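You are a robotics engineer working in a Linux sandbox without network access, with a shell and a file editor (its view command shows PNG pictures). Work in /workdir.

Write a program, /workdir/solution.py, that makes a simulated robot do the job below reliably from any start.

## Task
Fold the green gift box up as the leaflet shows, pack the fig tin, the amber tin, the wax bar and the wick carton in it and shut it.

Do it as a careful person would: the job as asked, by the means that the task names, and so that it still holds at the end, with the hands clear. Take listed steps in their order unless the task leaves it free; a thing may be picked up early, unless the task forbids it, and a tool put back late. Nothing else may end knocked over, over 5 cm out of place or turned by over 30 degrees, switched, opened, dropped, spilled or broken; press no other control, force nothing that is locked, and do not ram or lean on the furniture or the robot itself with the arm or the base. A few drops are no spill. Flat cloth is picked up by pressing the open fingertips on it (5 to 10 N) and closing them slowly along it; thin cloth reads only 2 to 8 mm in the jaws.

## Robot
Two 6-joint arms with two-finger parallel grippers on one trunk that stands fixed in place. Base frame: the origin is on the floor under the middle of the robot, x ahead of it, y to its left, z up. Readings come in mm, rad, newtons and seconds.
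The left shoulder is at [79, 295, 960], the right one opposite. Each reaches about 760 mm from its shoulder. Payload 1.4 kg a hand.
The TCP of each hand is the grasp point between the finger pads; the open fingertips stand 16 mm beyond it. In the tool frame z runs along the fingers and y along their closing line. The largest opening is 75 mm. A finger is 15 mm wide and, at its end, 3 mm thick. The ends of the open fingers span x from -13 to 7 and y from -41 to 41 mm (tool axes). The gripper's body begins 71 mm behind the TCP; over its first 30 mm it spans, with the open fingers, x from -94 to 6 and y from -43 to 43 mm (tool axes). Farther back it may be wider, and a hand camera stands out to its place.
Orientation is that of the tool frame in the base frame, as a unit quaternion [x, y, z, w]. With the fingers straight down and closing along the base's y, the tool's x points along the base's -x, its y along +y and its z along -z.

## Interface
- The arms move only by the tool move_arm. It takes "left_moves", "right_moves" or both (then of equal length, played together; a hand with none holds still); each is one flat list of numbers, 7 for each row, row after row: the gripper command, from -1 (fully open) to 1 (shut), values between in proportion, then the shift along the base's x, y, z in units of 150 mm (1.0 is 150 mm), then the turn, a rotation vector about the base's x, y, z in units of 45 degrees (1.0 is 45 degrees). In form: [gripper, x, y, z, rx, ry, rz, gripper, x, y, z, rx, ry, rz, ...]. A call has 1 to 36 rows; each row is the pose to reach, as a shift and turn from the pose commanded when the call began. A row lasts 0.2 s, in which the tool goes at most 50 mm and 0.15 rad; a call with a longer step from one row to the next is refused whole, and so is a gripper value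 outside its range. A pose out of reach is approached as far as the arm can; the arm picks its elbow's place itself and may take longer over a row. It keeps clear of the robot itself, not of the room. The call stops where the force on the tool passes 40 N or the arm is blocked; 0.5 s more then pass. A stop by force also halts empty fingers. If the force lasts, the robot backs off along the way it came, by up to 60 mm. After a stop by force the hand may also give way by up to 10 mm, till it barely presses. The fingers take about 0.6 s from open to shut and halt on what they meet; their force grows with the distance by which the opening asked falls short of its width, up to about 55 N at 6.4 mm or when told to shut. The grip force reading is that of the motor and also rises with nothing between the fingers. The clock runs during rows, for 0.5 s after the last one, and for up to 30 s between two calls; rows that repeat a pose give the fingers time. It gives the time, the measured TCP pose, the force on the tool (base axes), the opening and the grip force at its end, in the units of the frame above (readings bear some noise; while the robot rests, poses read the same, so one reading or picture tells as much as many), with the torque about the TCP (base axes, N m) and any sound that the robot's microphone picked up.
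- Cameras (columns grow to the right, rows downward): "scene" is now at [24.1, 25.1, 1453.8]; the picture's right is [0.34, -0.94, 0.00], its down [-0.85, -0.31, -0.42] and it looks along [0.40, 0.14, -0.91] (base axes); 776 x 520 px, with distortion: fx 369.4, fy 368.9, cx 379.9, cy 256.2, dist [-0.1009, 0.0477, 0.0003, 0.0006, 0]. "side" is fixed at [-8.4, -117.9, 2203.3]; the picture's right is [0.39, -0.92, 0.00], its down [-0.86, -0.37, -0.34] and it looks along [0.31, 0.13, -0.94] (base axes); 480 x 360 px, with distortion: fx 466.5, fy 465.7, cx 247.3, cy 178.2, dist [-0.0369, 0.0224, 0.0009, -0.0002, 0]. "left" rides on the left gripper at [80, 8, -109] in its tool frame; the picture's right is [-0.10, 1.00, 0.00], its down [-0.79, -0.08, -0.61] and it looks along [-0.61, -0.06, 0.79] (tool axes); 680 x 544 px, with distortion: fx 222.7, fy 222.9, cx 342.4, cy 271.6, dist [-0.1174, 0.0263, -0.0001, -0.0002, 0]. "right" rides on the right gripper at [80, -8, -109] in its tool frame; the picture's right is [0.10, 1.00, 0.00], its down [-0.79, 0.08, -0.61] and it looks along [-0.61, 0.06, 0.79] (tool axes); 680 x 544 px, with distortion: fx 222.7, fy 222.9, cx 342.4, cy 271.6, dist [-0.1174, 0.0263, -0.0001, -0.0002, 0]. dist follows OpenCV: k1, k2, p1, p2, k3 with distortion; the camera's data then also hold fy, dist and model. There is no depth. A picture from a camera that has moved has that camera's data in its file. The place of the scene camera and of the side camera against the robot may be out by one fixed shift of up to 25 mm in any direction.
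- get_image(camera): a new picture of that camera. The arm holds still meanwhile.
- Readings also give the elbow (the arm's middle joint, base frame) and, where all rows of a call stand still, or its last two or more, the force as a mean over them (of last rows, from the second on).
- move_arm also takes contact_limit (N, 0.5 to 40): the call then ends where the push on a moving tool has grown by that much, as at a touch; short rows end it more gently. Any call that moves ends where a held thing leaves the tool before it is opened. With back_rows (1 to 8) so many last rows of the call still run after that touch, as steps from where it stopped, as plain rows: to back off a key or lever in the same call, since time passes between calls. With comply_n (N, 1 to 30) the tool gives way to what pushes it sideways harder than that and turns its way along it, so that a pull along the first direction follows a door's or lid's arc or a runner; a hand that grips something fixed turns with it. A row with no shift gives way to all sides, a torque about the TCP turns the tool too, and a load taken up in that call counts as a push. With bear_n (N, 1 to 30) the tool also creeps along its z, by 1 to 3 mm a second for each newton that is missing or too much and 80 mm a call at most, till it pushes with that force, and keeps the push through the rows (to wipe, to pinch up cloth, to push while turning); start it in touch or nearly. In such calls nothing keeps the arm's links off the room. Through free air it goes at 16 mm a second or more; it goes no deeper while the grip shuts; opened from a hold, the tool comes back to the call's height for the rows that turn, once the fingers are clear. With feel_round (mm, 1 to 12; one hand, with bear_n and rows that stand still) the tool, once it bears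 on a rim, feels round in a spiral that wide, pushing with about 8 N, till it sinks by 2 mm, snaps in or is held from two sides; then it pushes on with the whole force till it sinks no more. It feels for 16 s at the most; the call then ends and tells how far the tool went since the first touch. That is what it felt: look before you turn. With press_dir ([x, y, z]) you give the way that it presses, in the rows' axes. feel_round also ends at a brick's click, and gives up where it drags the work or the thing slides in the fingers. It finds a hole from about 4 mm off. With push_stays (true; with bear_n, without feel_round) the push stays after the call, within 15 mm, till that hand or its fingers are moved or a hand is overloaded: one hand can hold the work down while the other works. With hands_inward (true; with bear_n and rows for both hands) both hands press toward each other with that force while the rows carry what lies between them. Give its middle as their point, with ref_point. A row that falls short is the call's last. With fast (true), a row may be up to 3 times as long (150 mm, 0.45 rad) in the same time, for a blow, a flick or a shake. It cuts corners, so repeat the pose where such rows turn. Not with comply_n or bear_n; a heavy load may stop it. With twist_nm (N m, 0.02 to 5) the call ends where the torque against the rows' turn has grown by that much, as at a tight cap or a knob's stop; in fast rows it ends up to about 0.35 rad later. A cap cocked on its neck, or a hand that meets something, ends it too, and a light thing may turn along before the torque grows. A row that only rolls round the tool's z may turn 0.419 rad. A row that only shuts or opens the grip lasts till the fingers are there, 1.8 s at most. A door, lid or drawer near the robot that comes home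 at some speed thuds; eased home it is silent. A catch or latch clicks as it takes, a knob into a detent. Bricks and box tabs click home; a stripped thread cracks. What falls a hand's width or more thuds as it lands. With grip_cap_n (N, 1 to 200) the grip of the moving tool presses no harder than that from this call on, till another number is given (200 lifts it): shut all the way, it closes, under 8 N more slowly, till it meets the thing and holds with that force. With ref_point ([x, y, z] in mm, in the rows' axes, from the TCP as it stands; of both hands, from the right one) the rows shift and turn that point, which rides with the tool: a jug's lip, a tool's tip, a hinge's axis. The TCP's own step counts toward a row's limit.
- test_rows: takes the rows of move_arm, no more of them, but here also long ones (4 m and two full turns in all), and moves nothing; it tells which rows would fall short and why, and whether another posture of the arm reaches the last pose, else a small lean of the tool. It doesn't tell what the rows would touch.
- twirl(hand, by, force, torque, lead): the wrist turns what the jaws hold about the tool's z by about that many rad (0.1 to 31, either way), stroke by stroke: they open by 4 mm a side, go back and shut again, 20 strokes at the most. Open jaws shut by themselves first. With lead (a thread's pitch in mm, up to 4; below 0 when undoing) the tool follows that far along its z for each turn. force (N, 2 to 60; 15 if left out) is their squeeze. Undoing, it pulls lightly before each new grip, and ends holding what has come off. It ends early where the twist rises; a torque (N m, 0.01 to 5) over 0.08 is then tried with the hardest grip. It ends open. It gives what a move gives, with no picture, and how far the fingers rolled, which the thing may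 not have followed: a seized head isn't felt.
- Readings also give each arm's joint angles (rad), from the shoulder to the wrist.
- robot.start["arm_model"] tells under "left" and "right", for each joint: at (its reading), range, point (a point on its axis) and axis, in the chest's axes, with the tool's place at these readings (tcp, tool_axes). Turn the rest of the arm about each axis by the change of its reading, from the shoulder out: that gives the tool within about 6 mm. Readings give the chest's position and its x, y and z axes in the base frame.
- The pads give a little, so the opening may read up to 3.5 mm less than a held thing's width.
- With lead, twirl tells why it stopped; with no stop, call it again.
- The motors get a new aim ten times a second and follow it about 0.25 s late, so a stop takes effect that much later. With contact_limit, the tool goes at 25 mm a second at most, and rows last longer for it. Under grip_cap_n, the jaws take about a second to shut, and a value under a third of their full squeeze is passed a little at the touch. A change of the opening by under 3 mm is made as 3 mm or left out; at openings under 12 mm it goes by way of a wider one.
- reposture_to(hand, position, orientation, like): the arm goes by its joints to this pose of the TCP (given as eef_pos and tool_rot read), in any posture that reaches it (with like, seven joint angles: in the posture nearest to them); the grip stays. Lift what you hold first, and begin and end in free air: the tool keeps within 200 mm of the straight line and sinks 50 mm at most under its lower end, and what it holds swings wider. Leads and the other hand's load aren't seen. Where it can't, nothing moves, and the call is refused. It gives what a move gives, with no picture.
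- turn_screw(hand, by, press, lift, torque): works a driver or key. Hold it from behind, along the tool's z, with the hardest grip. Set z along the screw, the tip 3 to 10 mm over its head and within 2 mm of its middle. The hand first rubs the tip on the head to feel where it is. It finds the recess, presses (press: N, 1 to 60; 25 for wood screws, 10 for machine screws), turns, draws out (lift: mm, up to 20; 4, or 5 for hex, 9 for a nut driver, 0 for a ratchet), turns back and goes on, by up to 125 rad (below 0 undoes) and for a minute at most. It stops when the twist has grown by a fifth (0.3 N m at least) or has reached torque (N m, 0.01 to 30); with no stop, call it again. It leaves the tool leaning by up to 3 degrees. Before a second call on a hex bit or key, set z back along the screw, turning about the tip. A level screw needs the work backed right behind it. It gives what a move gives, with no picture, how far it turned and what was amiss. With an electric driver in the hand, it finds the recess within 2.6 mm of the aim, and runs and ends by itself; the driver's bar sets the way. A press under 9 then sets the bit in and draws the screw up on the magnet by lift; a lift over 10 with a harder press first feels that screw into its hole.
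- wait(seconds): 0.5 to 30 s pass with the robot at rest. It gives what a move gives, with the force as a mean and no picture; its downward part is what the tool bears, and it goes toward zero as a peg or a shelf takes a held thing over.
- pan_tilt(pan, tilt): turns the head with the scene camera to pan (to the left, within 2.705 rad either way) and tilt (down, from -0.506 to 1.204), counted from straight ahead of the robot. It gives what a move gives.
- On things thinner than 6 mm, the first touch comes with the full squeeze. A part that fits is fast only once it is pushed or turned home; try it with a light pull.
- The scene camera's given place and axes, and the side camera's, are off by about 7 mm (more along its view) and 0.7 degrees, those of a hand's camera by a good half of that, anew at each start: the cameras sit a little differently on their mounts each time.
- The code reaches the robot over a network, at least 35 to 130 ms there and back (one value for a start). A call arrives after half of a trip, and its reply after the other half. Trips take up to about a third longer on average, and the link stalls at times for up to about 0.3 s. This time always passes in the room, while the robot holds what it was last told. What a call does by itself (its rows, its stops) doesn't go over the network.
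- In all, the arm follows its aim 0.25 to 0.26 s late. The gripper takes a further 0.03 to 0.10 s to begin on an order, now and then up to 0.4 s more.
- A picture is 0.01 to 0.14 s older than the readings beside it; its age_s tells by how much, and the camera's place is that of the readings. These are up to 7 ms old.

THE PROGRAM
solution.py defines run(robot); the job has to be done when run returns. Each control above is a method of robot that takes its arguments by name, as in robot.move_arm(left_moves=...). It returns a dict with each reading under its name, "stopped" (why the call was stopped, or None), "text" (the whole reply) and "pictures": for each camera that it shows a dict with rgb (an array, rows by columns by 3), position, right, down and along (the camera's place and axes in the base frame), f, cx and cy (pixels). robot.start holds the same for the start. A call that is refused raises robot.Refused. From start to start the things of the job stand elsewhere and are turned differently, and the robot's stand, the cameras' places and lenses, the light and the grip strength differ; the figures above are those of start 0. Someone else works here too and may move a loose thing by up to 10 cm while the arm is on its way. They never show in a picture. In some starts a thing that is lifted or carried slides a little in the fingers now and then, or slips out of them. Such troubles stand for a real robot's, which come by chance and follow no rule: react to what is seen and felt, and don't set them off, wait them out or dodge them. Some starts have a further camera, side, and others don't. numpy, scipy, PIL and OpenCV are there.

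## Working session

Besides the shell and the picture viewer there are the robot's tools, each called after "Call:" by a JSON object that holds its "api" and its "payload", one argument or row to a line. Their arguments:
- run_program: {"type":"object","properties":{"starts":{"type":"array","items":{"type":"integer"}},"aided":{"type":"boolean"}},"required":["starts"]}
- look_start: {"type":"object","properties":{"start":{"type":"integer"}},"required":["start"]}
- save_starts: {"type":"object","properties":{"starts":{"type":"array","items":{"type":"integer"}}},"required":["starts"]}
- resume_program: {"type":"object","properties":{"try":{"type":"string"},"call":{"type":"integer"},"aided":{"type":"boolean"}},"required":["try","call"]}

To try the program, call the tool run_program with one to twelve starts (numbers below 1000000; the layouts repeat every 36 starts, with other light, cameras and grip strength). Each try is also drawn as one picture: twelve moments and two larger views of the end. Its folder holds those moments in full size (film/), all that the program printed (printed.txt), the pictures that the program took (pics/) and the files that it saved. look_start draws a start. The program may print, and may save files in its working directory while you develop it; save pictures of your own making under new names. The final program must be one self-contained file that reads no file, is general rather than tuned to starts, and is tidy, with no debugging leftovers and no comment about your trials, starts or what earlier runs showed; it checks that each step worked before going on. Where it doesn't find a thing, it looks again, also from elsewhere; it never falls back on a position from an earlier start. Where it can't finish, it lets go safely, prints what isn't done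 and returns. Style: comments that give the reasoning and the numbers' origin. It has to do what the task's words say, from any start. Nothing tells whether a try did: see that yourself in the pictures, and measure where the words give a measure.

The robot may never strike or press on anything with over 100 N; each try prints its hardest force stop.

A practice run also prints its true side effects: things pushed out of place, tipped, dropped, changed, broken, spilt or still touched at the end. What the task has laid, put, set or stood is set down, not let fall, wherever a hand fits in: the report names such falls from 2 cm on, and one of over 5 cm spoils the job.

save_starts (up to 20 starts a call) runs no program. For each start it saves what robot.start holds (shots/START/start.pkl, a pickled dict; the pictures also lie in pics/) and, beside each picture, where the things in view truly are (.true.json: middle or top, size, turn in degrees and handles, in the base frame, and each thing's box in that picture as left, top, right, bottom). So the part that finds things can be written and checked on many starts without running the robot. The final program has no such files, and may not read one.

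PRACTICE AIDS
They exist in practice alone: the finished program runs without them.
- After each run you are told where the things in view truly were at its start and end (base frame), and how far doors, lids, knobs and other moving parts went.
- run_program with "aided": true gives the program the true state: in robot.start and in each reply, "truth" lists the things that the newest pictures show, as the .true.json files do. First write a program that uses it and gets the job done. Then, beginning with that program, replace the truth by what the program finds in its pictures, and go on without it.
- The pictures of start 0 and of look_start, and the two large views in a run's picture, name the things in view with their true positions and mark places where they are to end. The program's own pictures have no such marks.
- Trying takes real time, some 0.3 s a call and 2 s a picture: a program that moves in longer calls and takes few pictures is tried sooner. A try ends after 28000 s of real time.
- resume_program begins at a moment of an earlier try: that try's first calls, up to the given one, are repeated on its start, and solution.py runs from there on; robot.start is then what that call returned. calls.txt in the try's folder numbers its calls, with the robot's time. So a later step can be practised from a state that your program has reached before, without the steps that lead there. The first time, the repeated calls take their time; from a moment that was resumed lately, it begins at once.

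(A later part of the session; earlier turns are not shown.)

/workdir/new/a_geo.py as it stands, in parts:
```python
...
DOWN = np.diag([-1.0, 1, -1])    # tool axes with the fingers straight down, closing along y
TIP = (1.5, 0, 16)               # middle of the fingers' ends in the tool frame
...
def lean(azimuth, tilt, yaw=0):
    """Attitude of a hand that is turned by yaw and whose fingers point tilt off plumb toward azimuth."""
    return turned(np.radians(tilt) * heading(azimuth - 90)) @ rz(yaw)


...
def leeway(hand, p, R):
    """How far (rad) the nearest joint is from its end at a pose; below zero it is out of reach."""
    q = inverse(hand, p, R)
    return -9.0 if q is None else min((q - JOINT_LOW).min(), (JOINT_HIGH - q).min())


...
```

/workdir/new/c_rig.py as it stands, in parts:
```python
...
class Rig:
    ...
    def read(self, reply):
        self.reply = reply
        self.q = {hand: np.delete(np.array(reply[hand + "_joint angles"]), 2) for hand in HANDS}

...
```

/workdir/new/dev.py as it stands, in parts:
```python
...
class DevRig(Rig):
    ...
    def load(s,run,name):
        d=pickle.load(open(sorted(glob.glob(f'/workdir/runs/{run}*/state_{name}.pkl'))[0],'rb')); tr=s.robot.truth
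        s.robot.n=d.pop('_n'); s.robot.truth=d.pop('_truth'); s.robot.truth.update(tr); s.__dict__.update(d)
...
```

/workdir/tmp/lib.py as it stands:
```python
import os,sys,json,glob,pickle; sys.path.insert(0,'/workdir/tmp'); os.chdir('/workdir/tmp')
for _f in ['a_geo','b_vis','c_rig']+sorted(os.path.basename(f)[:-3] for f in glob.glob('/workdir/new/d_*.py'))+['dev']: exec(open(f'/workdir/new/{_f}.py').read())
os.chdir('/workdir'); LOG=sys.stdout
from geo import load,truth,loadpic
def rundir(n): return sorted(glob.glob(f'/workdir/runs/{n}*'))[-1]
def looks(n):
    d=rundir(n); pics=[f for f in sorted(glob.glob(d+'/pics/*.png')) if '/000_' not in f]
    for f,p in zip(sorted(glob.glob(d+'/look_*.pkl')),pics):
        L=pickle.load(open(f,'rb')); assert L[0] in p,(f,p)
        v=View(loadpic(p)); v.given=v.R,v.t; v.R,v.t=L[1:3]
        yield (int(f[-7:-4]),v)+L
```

View /workdir/start0/pics/000_scene.png

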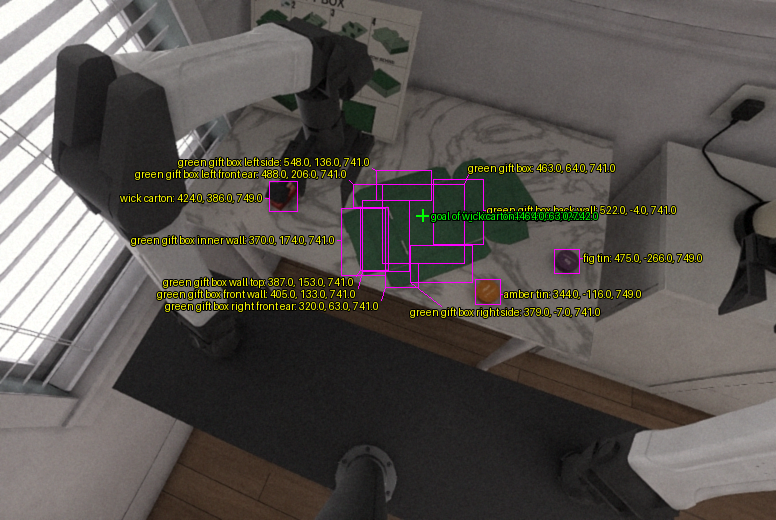

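```bash
cd /workdir; ls runs/031_start13 runs/031_start13/pics runs/031_start13/film; cat runs/031_start13/log.txt; cat tmp/m.py; cat L; cat shots/13/pics/000_scene.true.json | head -120
```

```text
runs/031_start13:
calls.txt
film
film.png
log.txt
look_119.pkl
pics
printed.txt
solution.py

runs/031_start13/film:
00_248s.png
01_248s.png
02_248s.png
03_262s.png
04_262s.png
05_262s.png
06_262s.png
07_262s.png
08_262s.png
09_266s.png
10_266s.png
11_266s.png

runs/031_start13/pics:
150_right.json
150_right.png
152_left.json
152_left.png
156_left.json
156_left.png
159_left.json
159_left.png
118  l [-98 110 5] is [-99 112 5] F [-1 0 1] w0.0 g45  
   look 119 left  159/370 moved [5.0 0.9 0.1] box [429 5] -14.4 off [-13.6 1.3 -1.5] 0.6 
120 lift r [5 -93 50] is [2 -96 45] F [3 2 -1] w1.5 g58  rs=61 BOX[437 3 757 -15 7]
121  l [-98 72 5] is [-100 78 1] F [2 3 -2] w0.0 g44  BOX[437 0 757 -14 7]
123  r [12 -87 19] is [6 -98 17] F [-1 -3 14] w1.5 g58  bw=2 rs=86 BOX[441 -5 752 -14 7]
123  l [-97 72 16] is [-90 76 19] F [-1 1 -3] w0.0 g44  
124  l [-69 72 35] is [-67 79 36] F [-7 -0 1] w0.0 g45  bw=0 ls=88 rs=80 BOX[445 -3 743 -16 1]
import sys,cv2,numpy as np,glob
# usage: m.py run cols scale names...   (hand pictures are turned upright)
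run=sorted(glob.glob(f'/workdir/runs/{sys.argv[1]}*'))[-1]; cols=int(sys.argv[2]); sc=float(sys.argv[3]); names=sys.argv[4:]
fs=sorted(glob.glob(run+'/pics/*.png'))
if names and names[0].startswith('last'): fs=fs[-int(names[0][4:]):]
elif names: fs=[f for n in names for f in fs if n in f.split('/')[-1]]
else: fs=[f for f in fs if '/000_' not in f]
ims=[]
for f in fs:
    im=cv2.imread(f)
    if 'left' in f or 'right' in f: im=im[::-1,::-1]
    elif 'scene' in f: im=im[:,48:728]
    im=np.clip(im*min(2.0,150/np.percentile(im,75)),0,255).astype(np.uint8)
    im=cv2.resize(im,(int(680*sc),int(544*sc)),interpolation=cv2.INTER_AREA if sc<1 else cv2.INTER_CUBIC)
    cv2.putText(im,f.split('/')[-1][:-4],(4,18),0,0.6,(0,255,255),2); ims.append(im)
while len(ims)%cols: ims.append(ims[0]*0)
cv2.imwrite('/workdir/tmp/a.png',np.vstack([np.hstack(ims[i:i+cols]) for i in range(0,len(ims),cols)]))
#!/bin/sh
d=$(ls -d /workdir/runs/${1}* | tail -1); cut -c1-${2:-200} $d/log.txt
{"time_s": 0.0, "things": [{"name": "green gift box", "centre": [398.0, -27.0, 741.0], "size": [172.0, 131.0, 2.0], "yaw": -88.0, "tilt": 0, "foot_top_z": [740.0, 742.0], "box": [353, 213, 439, 270]}, {"name": "fig tin", "centre": [269.0, -210.0, 749.0], "size": [49.0, 49.0, 19.0], "yaw": -6.0, "tilt": 0, "foot_top_z": [740.0, 759.0], "box": [475, 289, 502, 316]}, {"name": "green gift box inside", "top": [400.0, -27.0, 742.0], "size": [146.0, 96.0], "yaw": -88.0}, {"name": "amber tin", "centre": [400.0, -235.0, 749.0], "size": [49.0, 49.0, 19.0], "yaw": 120.0, "tilt": 0, "foot_top_z": [740.0, 759.0], "box": [483, 230, 509, 254]}, {"name": "wax bar", "centre": [327.0, 194.0, 749.0], "size": [70.0, 36.0, 18.0], "yaw": -88.0, "tilt": 0, "foot_top_z": [740.0, 758.0], "box": [266, 256, 304, 276]}, {"name": "wick carton",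 "centre": [246.0, 240.0, 749.0], "size": [88.0, 30.0, 18.0], "yaw": -96.0, "tilt": 0, "foot_top_z": [740.0, 758.0], "box": [231, 291, 280, 316]}, {"name": "green gift box right side", "centre": [403.0, -138.0, 741.0], "moves": "turns", "axis": [-1.0, -0.04, 0.0], "pivot": [402.0, -113.0, 741.0], "now": -0.0, "shut_open": [90.0, 0.0], "box": [435, 215, 462, 269]}, {"name": "green gift box right front ear", "centre": [311.0, -141.0, 741.0], "handles": [[288.0, -138.0, 741.0]], "moves": "turns", "axis": [-0.04, 1.0, 0.0], "pivot": [340.0, -141.0, 741.0], "now": -0.0, "shut_open": [90.0, 0.0], "box": [440, 268, 463, 298]}, {"name": "green gift box left side", "centre": [394.0, 83.0, 741.0], "moves": "turns", "axis": [1.0, 0.04, 0.0], "pivot": [395.0, 59.0, 741.0], "now": -0.0, "shut_open": [90.0, 0.0], "box": [330, 214, 356, 268]}, {"name": "green gift box left front ear", "centre": [302.0, 80.0, 741.0], "handles": [[280.0, 69.0, 741.0]], "moves": "turns", "axis": [-0.04, 1.0, 0.0], "pivot": [331.0, 82.0, 741.0], "now": -0.0, "shut_open": [90.0, 0.0], "box": [329, 267, 352, 297]}, {"name": "green gift box right back ear", "centre": [492.0, -134.0, 741.0], "handles": [[512.0, -129.0, 741.0]], "moves": "turns", "axis": [0.04, -1.0, 0.0], "pivot": [465.0, -136.0, 741.0], "now": 0.0, "shut_open": [90.0, 0.0], "box": [435, 194, 457, 216]}, {"name": "green gift box front wall", "centre": [308.0, -31.0, 741.0], "moves": "turns", "axis": [-0.04, 1.0, 0.0], "pivot": [333.0, -30.0, 741.0], "now": -0.0, "shut_open": [90.0, 0.0], "box": [351, 269, 441, 293]}, {"name": "green gift box left back ear", "centre": [483.0, 87.0, 741.0], "handles": [[504.0, 78.0, 741.0]], "moves": "turns", "axis": [0.04, -1.0, 0.0], "pivot": [457.0, 86.0, 741.0], "now": 0.0, "shut_open": [90.0, 0.0], "box": [334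, 193, 356, 215]}, {"name": "green gift box wall top", "centre": [281.0, -32.0, 741.0], "moves": "turns", "axis": [-0.04, 1.0, 0.0], "pivot": [284.0, -32.0, 741.0], "now": -0.0, "shut_open": [90.0, 0.0], "box": [354, 292, 439, 295]}, {"name": "green gift box inner wall", "centre": [254.0, -33.0, 741.0], "handles": [[239.0, -33.0, 741.0]], "moves": "turns", "axis": [-0.04, 1.0, 0.0], "pivot": [278.0, -32.0, 741.0], "now": -0.0, "shut_open": [90.0, 0.0], "box": [354, 295, 439, 320]}, {"name": "green gift box back wall", "centre": [488.0, -24.0, 741.0], "moves": "turns", "axis": [0.04, -1.0, 0.0], "pivot": [464.0, -25.0, 741.0], "now": -0.0, "shut_open": [90.0, 0.0], "box": [356, 194, 435, 214]}]}
```

```bash
cd /workdir; python3 tmp/m.py 031 2 1.0 152_left 156_left 159_left 150_right; ls runs/*/pics | grep -c png; ls pics tmp/*.png; cat runs/031_start13/calls.txt | tail -12
```

```text
287
tmp/a.png
tmp/b.png
tmp/mont0.png
tmp/mont1.png
tmp/mont2.png

pics:
114 255.2 s move_arm
115 255.3 s get_image
116 257.0 s move_arm
117 257.0 s get_image
118 259.2 s move_arm
119 259.3 s get_image
120 260.5 s move_arm
121 262.1 s move_arm
122 262.1 s get_image
123 264.1 s move_arm
124 266.1 s move_arm
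125 266.1 s get_image
```

View /workdir/tmp/a.png

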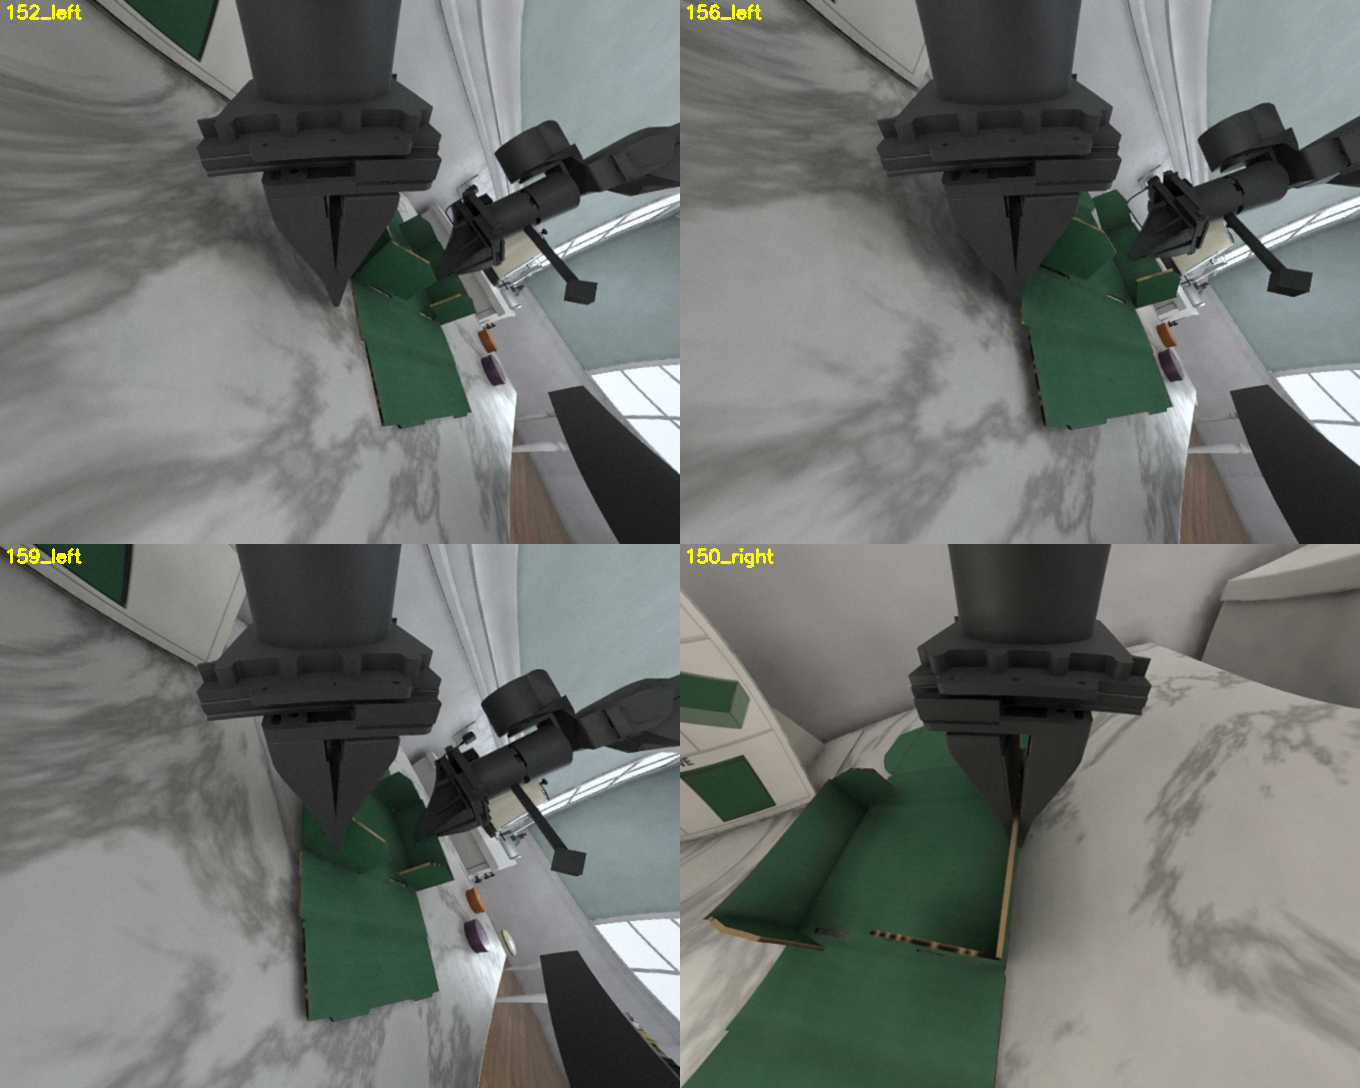

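```bash
cd /workdir; cat tmp/lay.py; cat tmp/geo.py; cat tmp/an.py; python3 tmp/lay.py 0 1 2 3 4 5 6 7 8 9 10 11
```

```text
import sys; sys.path.insert(0,'/workdir/tmp')
from geo import *
ims=[]
for i in [int(a) for a in sys.argv[1:]]:
    s=load(i); p=s['pictures']['side' if 'side' in s['pictures'] else 'scene']
    im=ortho(p,(950,650,740),(0,-1,0),(-1,0,0),433,300,3)[...,::-1]
    im=np.clip(im*min(2.2,170/np.percentile(im,75)),0,255).astype(np.uint8).copy()
    for x in range(100,1000,100):
        for y in range(-600,700,100): cv2.circle(im,(int((650-y)/3),int((950-x)/3)),2 if y==0 or x==400 else 1,(0,0,255),-1)
    cv2.putText(im,str(i),(4,18),0,0.6,(0,255,255),2); ims.append(im)
cv2.imwrite('/workdir/tmp/a.png',np.vstack([np.hstack(ims[i:i+3]) for i in range(0,len(ims),3)]))
import numpy as np, cv2, pickle, json, glob
def load(i): return pickle.load(open(f'/workdir/shots/{i}/start.pkl','rb'))
def truth(i):
    th={}
    for f in glob.glob(f'/workdir/shots/{i}/pics/*.true.json'):
        for t in json.load(open(f))['things']: th[t['name']]=t
    return th
def loadpic(path):
    p=json.load(open(path[:-4]+'.json'))
    for k in ['position','right','down','along','dist']: p[k]=np.array(p[k],float)
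    p['rgb']=cv2.imread(path)[...,::-1].copy()
    return p
def project(p,X):
    X=np.asarray(X,float)-p['position']
    z=X@p['along']; x=X@p['right']/z; y=X@p['down']/z
    k1,k2,p1,p2,k3=p['dist']; r2=x*x+y*y
    s=1+k1*r2+k2*r2*r2+k3*r2**3
    xd=x*s+2*p1*x*y+p2*(r2+2*x*x); yd=y*s+p1*(r2+2*y*y)+2*p2*x*y
    return np.stack([p['f']*xd+p['cx'],p['fy']*yd+p['cy']],-1)
def rays(p,uv):
    uv=np.asarray(uv,float)
    xd=(uv[...,0]-p['cx'])/p['f']; yd=(uv[...,1]-p['cy'])/p['fy']
    x,y=xd.copy(),yd.copy(); k1,k2,p1,p2,k3=p['dist']
    for _ in range(20):
        r2=x*x+y*y; s=1+k1*r2+k2*r2*r2+k3*r2**3
        x=(xd-2*p1*x*y-p2*(r2+2*x*x))/s; y=(yd-p1*(r2+2*y*y)-2*p2*x*y)/s
    return x[...,None]*p['right']+y[...,None]*p['down']+p['along']
def onplane(p,uv,z):
    d=rays(p,uv); t=(z-p['position'][2])/d[...,2]
    return p['position']+d*t[...,None]
def ortho(p,o,ex,ey,w,h,s):
    u,v=np.meshgrid(np.arange(w),np.arange(h))
    X=np.asarray(o,float)+(u[...,None]*np.asarray(ex)+v[...,None]*np.asarray(ey))*s
    m=project(p,X).astype(np.float32)
    return cv2.remap(p['rgb'],m[...,0],m[...,1],cv2.INTER_CUBIC)
exec(open("/workdir/tmp/lib.py").read())
def ev(ways,c,yaw):
    B=rz(yaw); m=9; rm=999
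    for h,p,R in ways:
        R=B@R@DOWN; p=np.array([*c,740])+B@p-R@TIP; m=min(m,leeway(h,p,R)); rm=min(rm,room(p,R))
    return m,rm
def table(ways,yaws,xs=range(360,501,20),ys=(60,20,-20,-60,-100)):
    for yaw in yaws:
        print('yaw',yaw)
        for y in ys: print('%5d'%y,*['%5.2f/%-3d'%ev(ways,(x,y),yaw) for x in xs])
if __name__=='__main__':
  T=lambda t:lean(0,t,-90)
  for t0,v in ((35,0),):
    ways=[('left',(-100,100,5),rx(-45)),('left',(-100,72,5),rx(-45)),('left',(-70,72,38),rx(-45)),('left',(-140,v,55),T(t0)),('left',(-85,v,70),T(42)),('left',(-35,v,50),T(42)),('left',(-62,v,18),T(0)),('left',(-62,v,90),T(0)),('right',(5,-90,20),rx(13)),('right',(5,-100,80),rx(13))]
    table(ways,(0,-15,-30,-45))
```

View /workdir/tmp/a.png

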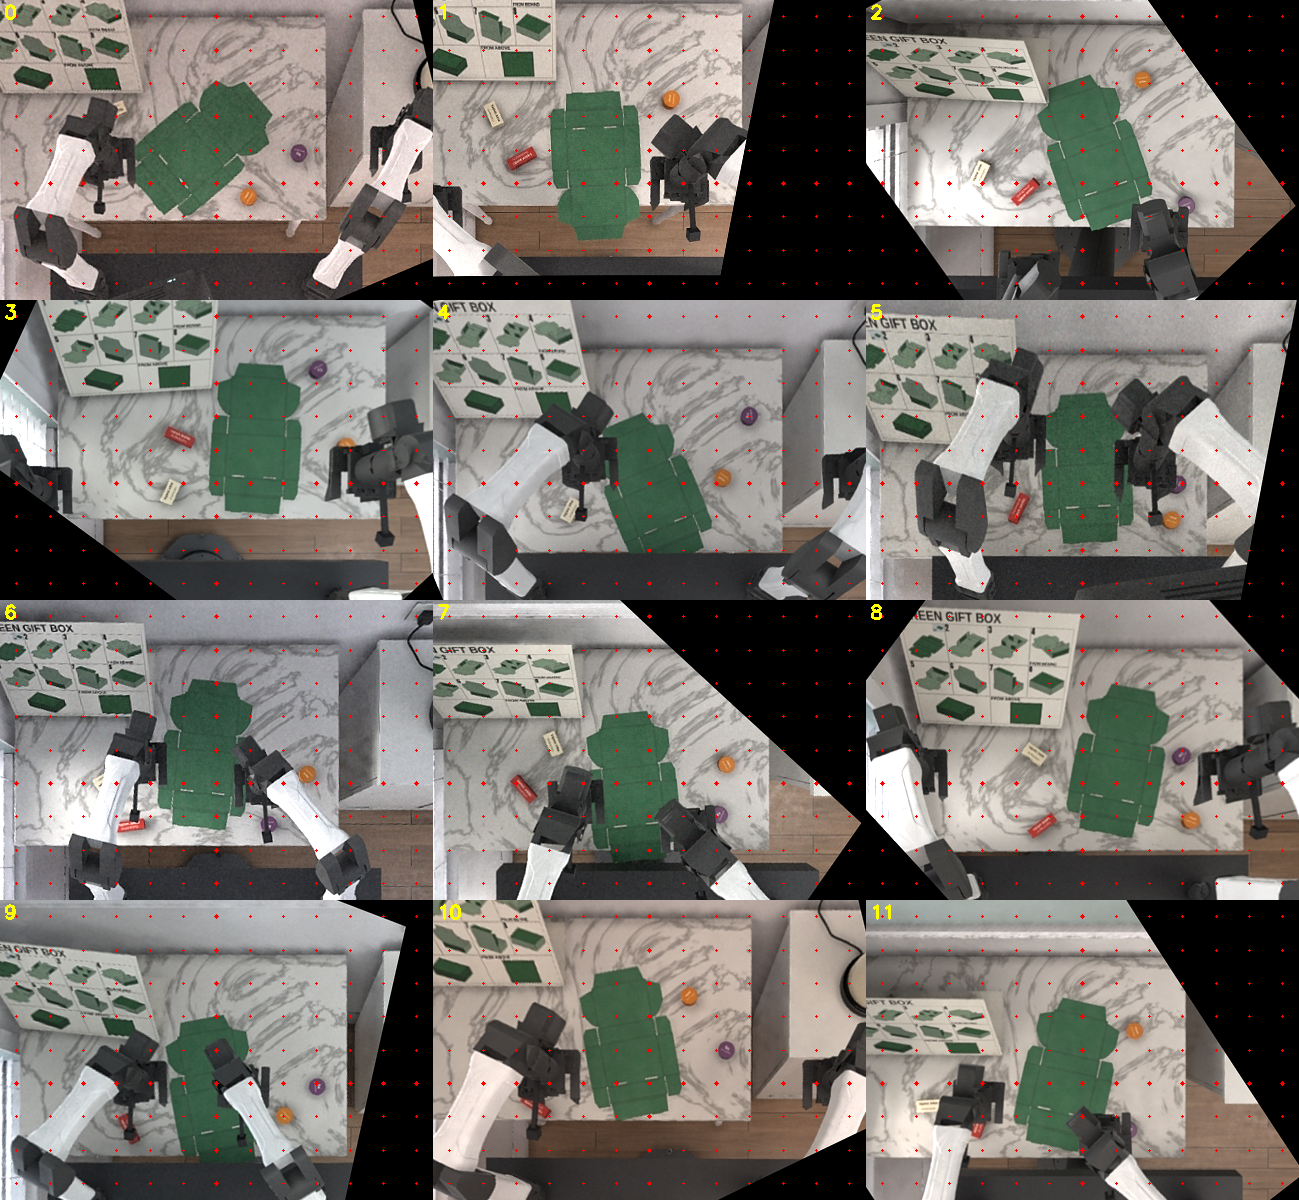

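```bash
cd /workdir; cat > tmp/t1.py <<'E'
exec(open("/workdir/tmp/lib.py").read())
print('radial tilt range at tip z=0 / 50 (right hand straight ahead)')
for z in (0,50,120):
  for r in range(200,661,40):
    ok=[t for t in range(-70,91,2) if leeway('right',np.array([60+r,-300,740+z])-lean(0,t)@DOWN@TIP,lean(0,t)@DOWN)>0.05]
    print(z,r,(ok[0],ok[-1]) if ok else None)
s=load(8); p=s['pictures']['scene']
import glob
best=[]
for i in range(36):
    s=load(i)
    for n,p in s['pictures'].items():
        if n=='scene':
            im=p['rgb']; best.append(i)
im=cv2.imread('/workdir/shots/8/pics/000_scene.png'); cv2.imwrite('tmp/a.png',cv2.resize(im[:200,100:420],None,fx=3.5,fy=3.5,interpolation=cv2.INTER_CUBIC))
E
python3 tmp/t1.py; ls runs/003_start3/pics runs/004_start13/pics | head -60
```

```text
radial tilt range at tip z=0 / 50 (right hand straight ahead)
0 200 (-56, 28)
0 240 (-48, 38)
0 280 (-40, 48)
0 320 (-34, 56)
0 360 (-26, 60)
0 400 (-18, 64)
0 440 (-10, 68)
0 480 (-2, 72)
0 520 (8, 76)
0 560 (16, 82)
0 600 (26, 88)
0 640 (34, 90)
50 200 (-52, 34)
50 240 (-44, 40)
50 280 (-36, 48)
50 320 (-30, 60)
50 360 (-22, 66)
50 400 (-16, 70)
50 440 (-8, 72)
50 480 (0, 76)
50 520 (10, 80)
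50 560 (18, 84)
50 600 (26, 90)
50 640 (36, 90)
120 200 (-42, 50)
120 240 (-34, 52)
120 280 (-28, 58)
120 320 (-22, 64)
120 360 (-16, 76)
120 400 (-10, 78)
120 440 (-2, 80)
120 480 (4, 84)
120 520 (14, 86)
120 560 (22, 90)
120 600 (30, 90)
120 640 (38, 90)
runs/003_start3/pics:
000_left.json
000_left.png
000_right.json
000_right.png
000_scene.json
000_scene.png
000_side.json
000_side.png
002_left.json
002_left.png
004_left.json
004_left.png
007_left.json
007_left.png
009_left.json
009_left.png
013_right.json
013_right.png
015_right.json
015_right.png
017_right.json
017_right.png
019_right.json
019_right.png
021_right.json
021_right.png
024_scene.json
024_scene.png

runs/004_start13/pics:
000_left.json
000_left.png
000_right.json
000_right.png
000_scene.json
000_scene.png
000_side.json
000_side.png
003_left.json
003_left.png
004_right.json
004_right.png
006_left.json
006_left.png
008_right.json
008_right.png
010_left.json
010_left.png
011_right.json
011_right.png
013_left.json
013_left.png
014_right.json
014_right.png
018_left.json
018_left.png
019_scene.json
019_scene.png
021_left.json
```

View /workdir/tmp/a.png

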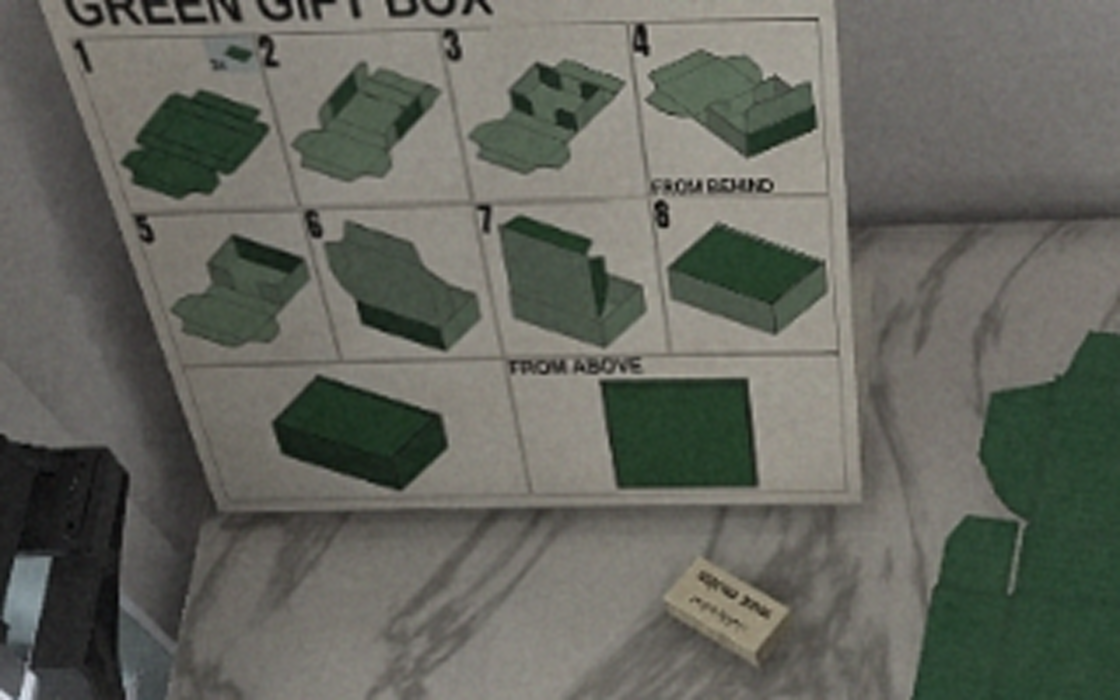

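```bash
cd /workdir; cat tmp/e_park.py; sed -n '/^def begin/,$p' runs/026_start13/solution.py; sed -n '/^def run/,$p' runs/028_start13/solution.py | head -30; cut -c1-170 runs/026_start13/log.txt | sed -n 1,75p
```

```text
def tpark(r,h,*a):
    for k in range(3):
        try: return tpark1(r,h,*a)
        except Blocked: Hand(r,h).grip(60); Hand(r,h).go(*Hand(r,h).rise(),grip_cap_n=200); r.picture(h)
def tpark1(r,h,name,x,y):
    t=r.robot.truth[name]; H=Hand(r,h); c=np.array(t['centre'][:2])-[13,0]; w=t['size'][1]
    nat=np.degrees(np.arctan2(c[1]-SIDE[h]*300,c[0]-60)); yaw=nat if 'tin' in name else nat+wrap(t['yaw']-nat,180)
    H.go(over(r,*c,60,yaw,min(75,w+24))); H.go(over(r,*c,7,yaw),step=15); H.grip(0); H.go(over(r,*c,7,yaw),rest=5,grip_cap_n=12,note='grip')
    H.go(over(r,*c,40,yaw),over(r,x,y,40,0)); H.go(over(r,x,y,6,0),step=10); H.grip(w+20); H.go(over(r,x,y,6,0),over(r,x,y,6,0),over(r,x,y,70,0),grip_cap_n=200)
def run(robot):
    r=start(robot,('026','ears')); r.cheat=True; L,R=Hand(r,'left'),Hand(r,'right'); r.quiet=True
    r.folds.update(r.tfolds())
    tpark(r,'left','wick carton',280,450); tpark(r,'left','wax bar',300,370); tpark(r,'right','fig tin',230,-300); tpark(r,'right','amber tin',300,-310)
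    L.park(); R.park(); r.save('parked'); r.quiet=False
    pinch_side(R); R.look()
    B,o=r.box(); up=carry(R,*o[:2],np.degrees(r.x[35]),30); there=carry(R,390,20,-45,30); dn=carry(R,390,20,-45,0)
    R.go(up,there,dn,note='carried'); r.x[BOX][[0,1,5]]=390,20,np.radians(-45); r.unsure(4,2)
    R.look(); r.save('pinched')
    base=r.aim['right']; p0=R.where(); R0=R.attitude(); piv=HALF_V*Y
    T=lambda t:lean(0,t,-90); A=lambda w:(1.5,w/2,16)
    L.go(L.at((-150,120,100),T(20),0),L.at((-185,20,40),T(48)),L.at((-185,20,10),T(48)))
    R.go(R.at(piv+rx(-10)@(p0-piv)+25*Z,rx(-10)@R0),note='lift')
    L.go(L.at((-150,20,8),T(48)),step=10); r.picture('left')
    r.move({'right':[shifted(base),shifted(base,push=down(8))],'left':[L.at((-148,20,20),T(48))]},step=10)
    def arc(a,phi,t,w=0,off=2.5):
        p,n=on('inner wall',-150,20,off,front_wall=a,wall_top=phi/2,inner_wall=phi/2)
        if w is None: w=(p[0]+HALF_U+1)/np.cos(np.radians(t))
        return L.at(p,T(t),w,A(w),2.5*n)
    L.go(*[arc(a,0,48) for a in range(20,61,10)],step=15)
    L.go(*[arc(a,0,45,w) for a,w in ((70,20),(80,40),(90,55))],step=15,pt=A(55)); r.picture('left'); r.save('wall')
    L.go(*[arc(90,p,42,55) for p in (15,30,45)],step=10,pt=A(55))
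    L.go(*[arc(90,p,42,w) for p,w in ((60,55),(75,52),(90,None))],step=10,pt=A(50)); r.picture('left'); r.picture('scene')
    L.go(*[arc(90,p,t,None) for p,t in ((105,40),(120,36),(135,30))],step=10,pt=A(34))
    L.go(*[arc(90,p,t,None) for p,t in ((150,18),(165,5))],step=10,pt=A(15))
    L.grip(0); L.go(L.at((-62.5,20,18),T(0),0),rest=4,grip_cap_n=25); r.picture('left')
    L.grip(40); L.go(L.at((-62.5,20,18),T(0)),rest=3,grip_cap_n=200); L.go(*L.rise(90)); r.picture('left'); r.save('front'); r.picture('scene')
def begin(r):
    for h in HANDS:
        v=View(r.robot.start['pictures'][h]); p,R=r.reading(h); r.mount[h]=fit_mount(v,R.T@v.R,(v.t-p)@R)[:2]
    b=r.robot.truth['green gift box']; r.x[BOX]=[*b['centre'][:2],0,0,0,np.radians(b['yaw']+90)]
    r.unsure(15,2); r.P[32,32]=9
    for h in HANDS: r.jump(h,r.at((0,SIDE[h]*230,150),np.eye(3)))
    for h in HANDS:
        H=Hand(r,h)
        for p,R in [((0,100,130),lean(0,0)),((-100,80,60),lean(-70,25,-100)),((60,100,70),lean(-90,30,30)),((-20,40,50),lean(90,15))]:
            H.go(H.at(p,R),step=35); r.look(h)
        H.park()
    r.look('scene')
def run(robot):
    r=start(robot); r.quiet=True; r.cheat=True; L,R=Hand(r,'left'),Hand(r,'right')
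    begin(r); r.save('begin'); r.quiet=False
    pry(R); R.park(); pry(L); r.unsure(2,1)
    hold(L,0,5); sweep_side(R); R.park(); L.park(); r.unsure(2,1)
    hold(R,0,5); sweep_side(L); L.park(); r.save('sides')
    hold(R,45,35,rx(-12)); sweep_ear(L,-1); L.park(); hold(R,-20,40,rx(-12)); sweep_ear(L,1); L.park(); R.park(); r.unsure(2,1); r.look('scene')
    hold(L,45,35,rx(-12)); sweep_ear(R,-1); R.park(); hold(L,-20,40,rx(-12)); sweep_ear(R,1); R.park(); L.park(); r.unsure(2,1)
    r.look('scene',{n:8 for n in FOLDS if 'side' in n or 'ear' in n}); r.save('ears')
def run(robot):
    r=start(robot,('026','ears')); r.cheat=True; L,R=Hand(r,'left'),Hand(r,'right'); r.quiet=True
    r.folds.update(r.tfolds())
    tpark(r,'left','wick carton',280,450); tpark(r,'left','wax bar',300,370); tpark(r,'right','fig tin',230,-300); tpark(r,'right','amber tin',300,-310)
    L.park(); R.park(); r.save('parked'); r.quiet=False
    pinch_side(R); R.look()
    B,o=r.box(); up=carry(R,*o[:2],np.degrees(r.x[35]),30); there=carry(R,390,20,-45,30); dn=carry(R,390,20,-45,0)
    R.go(up,there,dn,note='carried'); r.x[BOX][[0,1,5]]=390,20,np.radians(-45); r.unsure(4,2)
    R.look(); r.save('pinched')
    base=r.aim['right']; p0=R.where(); R0=R.attitude(); piv=HALF_V*Y
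    T=lambda t:lean(0,t,-90); A=lambda w:(1.5,w/2,16)
    L.go(L.at((-150,120,100),T(20),0),L.at((-185,20,40),T(48)),L.at((-185,20,10),T(48)))
    R.go(R.at(piv+rx(-10)@(p0-piv)+25*Z,rx(-10)@R0),note='lift')
    L.go(L.at((-150,20,8),T(48)),step=10); r.picture('left')
    r.move({'right':[shifted(base),shifted(base,push=down(8))],'left':[L.at((-148,20,20),T(48))]},step=10)
    def arc(a,phi,t,w=0,off=2.5):
        p,n=on('inner wall',-150,20,off,front_wall=a,wall_top=phi/2,inner_wall=phi/2)
        if w is None: w=(p[0]+HALF_U+1)/np.cos(np.radians(t))
        return L.at(p,T(t),w,A(w),2.5*n)
    L.go(*[arc(a,0,48) for a in range(20,61,10)],step=15)
    L.go(*[arc(a,0,45,w) for a,w in ((70,20),(80,40),(90,55))],step=15,pt=A(55)); r.picture('left'); r.save('wall')
    L.go(*[arc(90,p,42,55) for p in (15,30,45)],step=10,pt=A(55))
    L.go(*[arc(90,p,42,w) for p,w in ((60,55),(75,52),(90,None))],step=10,pt=A(50)); r.picture('left'); r.picture('scene')
    L.go(*[arc(90,p,t,None) for p,t in ((105,40),(120,36),(135,30))],step=10,pt=A(34))
    L.go(*[arc(90,p,t,None) for p,t in ((150,18),(165,5))],step=10,pt=A(15))
    L.grip(0); L.go(L.at((-62.5,20,18),T(0),0),rest=4,grip_cap_n=25); r.picture('left')
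    L.grip(40); L.go(L.at((-62.5,20,18),T(0)),rest=3,grip_cap_n=200); L.go(*L.rise(90)); r.picture('left'); r.save('front'); r.picture('scene')
   look 4 left  254/332 moved [5.1 8.9 -1.2] box [384 -28] 1.5 off [-14.3 -0.9 -0.5] -0.5 
   look 6 left  233/304 moved [-2.7 4.6 -1.4] box [384 -30] 2.4 off [-13.6 -3.1 -0.3] 0.4 
   look 8 left  189/262 moved [-1.9 -2.0 -0.2] box [385 -29] 2.7 off [-13.5 -1.7 -0.1] 0.7 
   look 10 left  151/355 moved [1.4 -0.4 -0.5] box [384 -28] 2.6 off [-14.3 -1.0 -0.7] 0.6 
   look 13 right  293/365 moved [-9.9 -7.5 -1.7] box [385 -26] 2.9 off [-12.7 0.6 -0.6] 0.9 
   look 15 right  236/312 moved [-2.0 -4.2 -1.5] box [384 -27] 2.6 off [-14.3 0.1 -1.2] 0.6 
   look 17 right  190/264 moved [-0.5 2.1 0.5] box [383 -27] 2.4 off [-14.9 -0.5 -1.3] 0.4 
   look 19 right  149/355 moved [1.4 0.3 -2.0] box [383 -27] 2.5 off [-14.6 0.3 -1.6] 0.5 
   look 21 scene  310/313  box [383 -27] 2.5 off [-14.6 0.4 -1.7] 0.5 
SAVED begin at call 21
22  r [0 -104 11] is [-1 -103 12] F [-0 -0 2] w75.0 g0  
   look 23 right  114/289 moved [-0.1 -0.4 0.6] box [383 -27] 2.5 off [-14.5 0.3 -1.9] 0.5 
24  r [0 -100 0] is [-4 -101 -3] F [1 -1 23] w65.4 g4  
25  r [-0 -96 14] is [-2 -93 9] F [1 1 21] w41.2 g0  rs=13
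26  r [0 -99 55] is [-1 -100 52] F [6 4 -2] w75.0 g0  rs=13
27  r [-0 -200 95] is [-2 -201 93] F [2 1 -1] w75.0 g0  rs=13
28  l [-0 104 11] is [-1 104 10] F [1 -1 2] w75.0 g0  rs=13
   look 29 left  130/305 moved [-0.0 -1.4 0.1] box [383 -26] 2.5 off [-14.6 -1.4 -1.8] 0.5 
30  l [0 100 0] is [-3 103 -4] F [3 2 22] w65.4 g4  rs=13
31  l [-0 96 14] is [0 91 7] F [1 -1 20] w42.4 g0  ls=12 rs=13
32  l [0 99 55] is [-2 100 53] F [4 -3 -0] w75.0 g0  ls=12 rs=13
33  l [-0 5 14] is [1 5 12] F [1 0 2] w0.0 g39  ls=12 rs=13
34  l [-0 5 0] is [-1 5 -1] F [2 -1 15] w0.0 g39  ls=12 rs=13
35  r [0 -146 7] is [0 -146 5] F [1 0 1] w0.0 g40  ls=12 rs=13
   look 36 right  128/257 moved [2.2 0.1 0.6] box [382 -26] 2.2 off [-15.5 -1.0 -1.7] 0.2 rs=14~1(13)
37  r [-0 -127 1] is [-1 -127 0] F [-0 -4 2] w0.0 g39  ls=12 rs=13
38  r [0 -116 26] is [0 -116 24] F [4 -4 -1] w0.0 g40  ls=12 rs=45
39  r [0 -62 25] is [-1 -62 23] F [-0 -2 3] w0.0 g39  ls=12 rs=135
40  r [0 -113 27] is [-1 -112 26] F [0 0 1] w0.0 g39  ls=12 rs=77
41  r [-0 -200 95] is [-2 -200 96] F [2 0 -2] w0.0 g40  ls=12 rs=77
42  l [0 200 95] is [0 204 95] F [4 -1 0] w0.0 g39  ls=12 rs=77
43  r [0 -5 14] is [-2 -4 13] F [-1 -0 2] w0.0 g40  ls=12 rs=77
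44  r [0 -5 0] is [-3 -6 -0] F [-1 -2 15] w0.0 g40  ls=12 rs=77
45  l [0 146 7] is [-0 147 6] F [-0 1 2] w0.0 g40  ls=12 rs=77
   look 46 left  142/280 moved [2.4 0.9 -0.3] box [382 -27] 2.7 off [-16.3 -1.7 -1.7] 0.7 ls=12~1(12)
47  l [-0 128 1] is [-1 131 1] F [1 6 1] w0.0 g39  ls=12 rs=77
48  l [0 112 29] is [-1 115 28] F [3 4 -2] w0.0 g39  ls=50 rs=77
49  l [-0 62 25] is [-3 64 24] F [-3 4 3] w0.0 g39  lbe=-2 lfe=-2 ls=136 rs=77
50  l [-0 113 27] is [-0 115 25] F [-1 0 3] w0.0 g40  lbe=-1 lfe=-1 ls=78 rs=77
51  l [0 200 95] is [-2 201 94] F [0 -1 -2] w0.0 g39  lbe=-1 lfe=-1 ls=78 rs=77
SAVED sides at call 51
52  r [45 -35 14] is [44 -36 15] F [1 0 1] w0.0 g40  lbe=-1 lfe=-1 ls=78 rs=77
53  r [45 -35 0] is [43 -36 -1] F [3 0 15] w0.0 g39  lbe=-1 lfe=-1 ls=78 rs=77
54  l [-105 113 22] is [-107 115 22] F [0 -0 3] w0.0 g39  lbe=-1 lfe=-1 ls=78 rs=77
55  l [-26 68 22] is [-25 75 20] F [-3 2 1] w0.0 g39  lbe=-1 lfe=155 ls=71 rs=77
56  l [-93 59 22] is [-95 60 20] F [2 -3 -2] w0.0 g40  lbe=-1 lfe=83 ls=71 rs=77
57  l [0 200 95] is [1 200 94] F [-2 1 -0] w0.0 g39  lbe=-1 lfe=83 ls=71 rs=77
58  r [-20 -40 14] is [-22 -39 14] F [1 -0 1] w0.0 g40  lbe=-1 lfe=83 ls=71 rs=77
59  r [-20 -40 0] is [-23 -41 0] F [-1 0 14] w0.0 g40  lbe=-1 lfe=83 ls=71 rs=77
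60  l [105 113 22] is [105 112 22] F [-2 1 2] w0.0 g40  lbe=-1 lfe=83 ls=71 rs=77
61  l [26 68 22] is [19 78 17] F [2 -2 -1] w0.0 g39  lbe=166 lfe=83 ls=72 rs=77
62  l [93 59 22] is [94 59 23] F [-4 1 1] w0.0 g40  lbe=88 lfe=83 ls=72 rs=77
63  l [0 200 95] is [-1 203 94] F [4 -1 -1] w0.0 g39  lbe=88 lfe=83 ls=72 rs=77
64  r [-0 -200 95] is [1 -199 95] F [-5 2 1] w0.0 g40  lbe=88 lfe=83 ls=72 rs=77
   look 65 scene  315/334  box [383 -25] 2.0 off [-14.8 -0.4 -1.6] 0.0 
66  l [45 35 14] is [45 32 18] F [-3 2 2] w0.0 g40  lbe=88 lfe=82 ls=79 rs=77
67  l [45 35 0] is [44 33 -2] F [2 -2 15] w0.0 g39  lbe=87 lfe=82 ls=78 rs=77
68  r [-105 -113 22] is [-107 -113 21] F [-1 -0 2] w0.0 g39  lbe=87 lfe=82 ls=78 rs=77
69  r [-26 -68 22] is [-21 -71 23] F [-2 -0 1] w0.0 g39  lbe=87 lfe=82 ls=78 rfe=172 rs=53
70  r [-93 -59 22] is [-94 -59 21] F [2 3 -1] w0.0 g40  lbe=87 lfe=82 ls=78 rfe=93 rs=61
71  r [-0 -200 95] is [1 -200 95] F [-0 1 -1] w0.0 g39  lbe=87 lfe=82 ls=78 rfe=93 rs=61
72  l [-20 40 14] is [-22 41 14] F [1 0 3] w0.0 g39  lbe=87 lfe=82 ls=78 rfe=93 rs=61
73  l [-20 40 0] is [-22 42 -1] F [1 1 16] w0.0 g39  lbe=87 lfe=82 ls=78 rfe=93 rs=61
74  r [105 -113 22] is [104 -112 23] F [-1 0 2] w0.0 g39  lbe=87 lfe=82 ls=78 rfe=93 rs=61
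75  r [26 -68 22] is [47 -75 20] F [8 2 -1] w0.0 g39  lbe=87 lfe=82 ls=78 rbe=115 rfe=93 rs=77
76  r [93 -59 22] is [94 -61 24] F [-6 -0 0] w0.0 g40  lbe=87 lfe=82 ls=78 rbe=60 rfe=93 rs=77
77  r [-0 -200 95] is [0 -202 92] F [-0 1 0] w0.0 g40  lbe=87 lfe=82 ls=78 rbe=60 rfe=93 rs=77
78  l [0 200 95] is [-3 202 94] F [3 -1 -1] w0.0 g39  lbe=87 lfe=82 ls=78 rbe=60 rfe=93 rs=77
   look 79 scene  330/373  box [377 -19] -5.3 off [-11.5 -7.7 -1.7] 0.7 ls=78~1(78) lfe=82~1(82) lbe=89~2(87) rs=80~1(77) rfe=94~2(93) rbe=58~3(60)
SAVED ears at call 79
```

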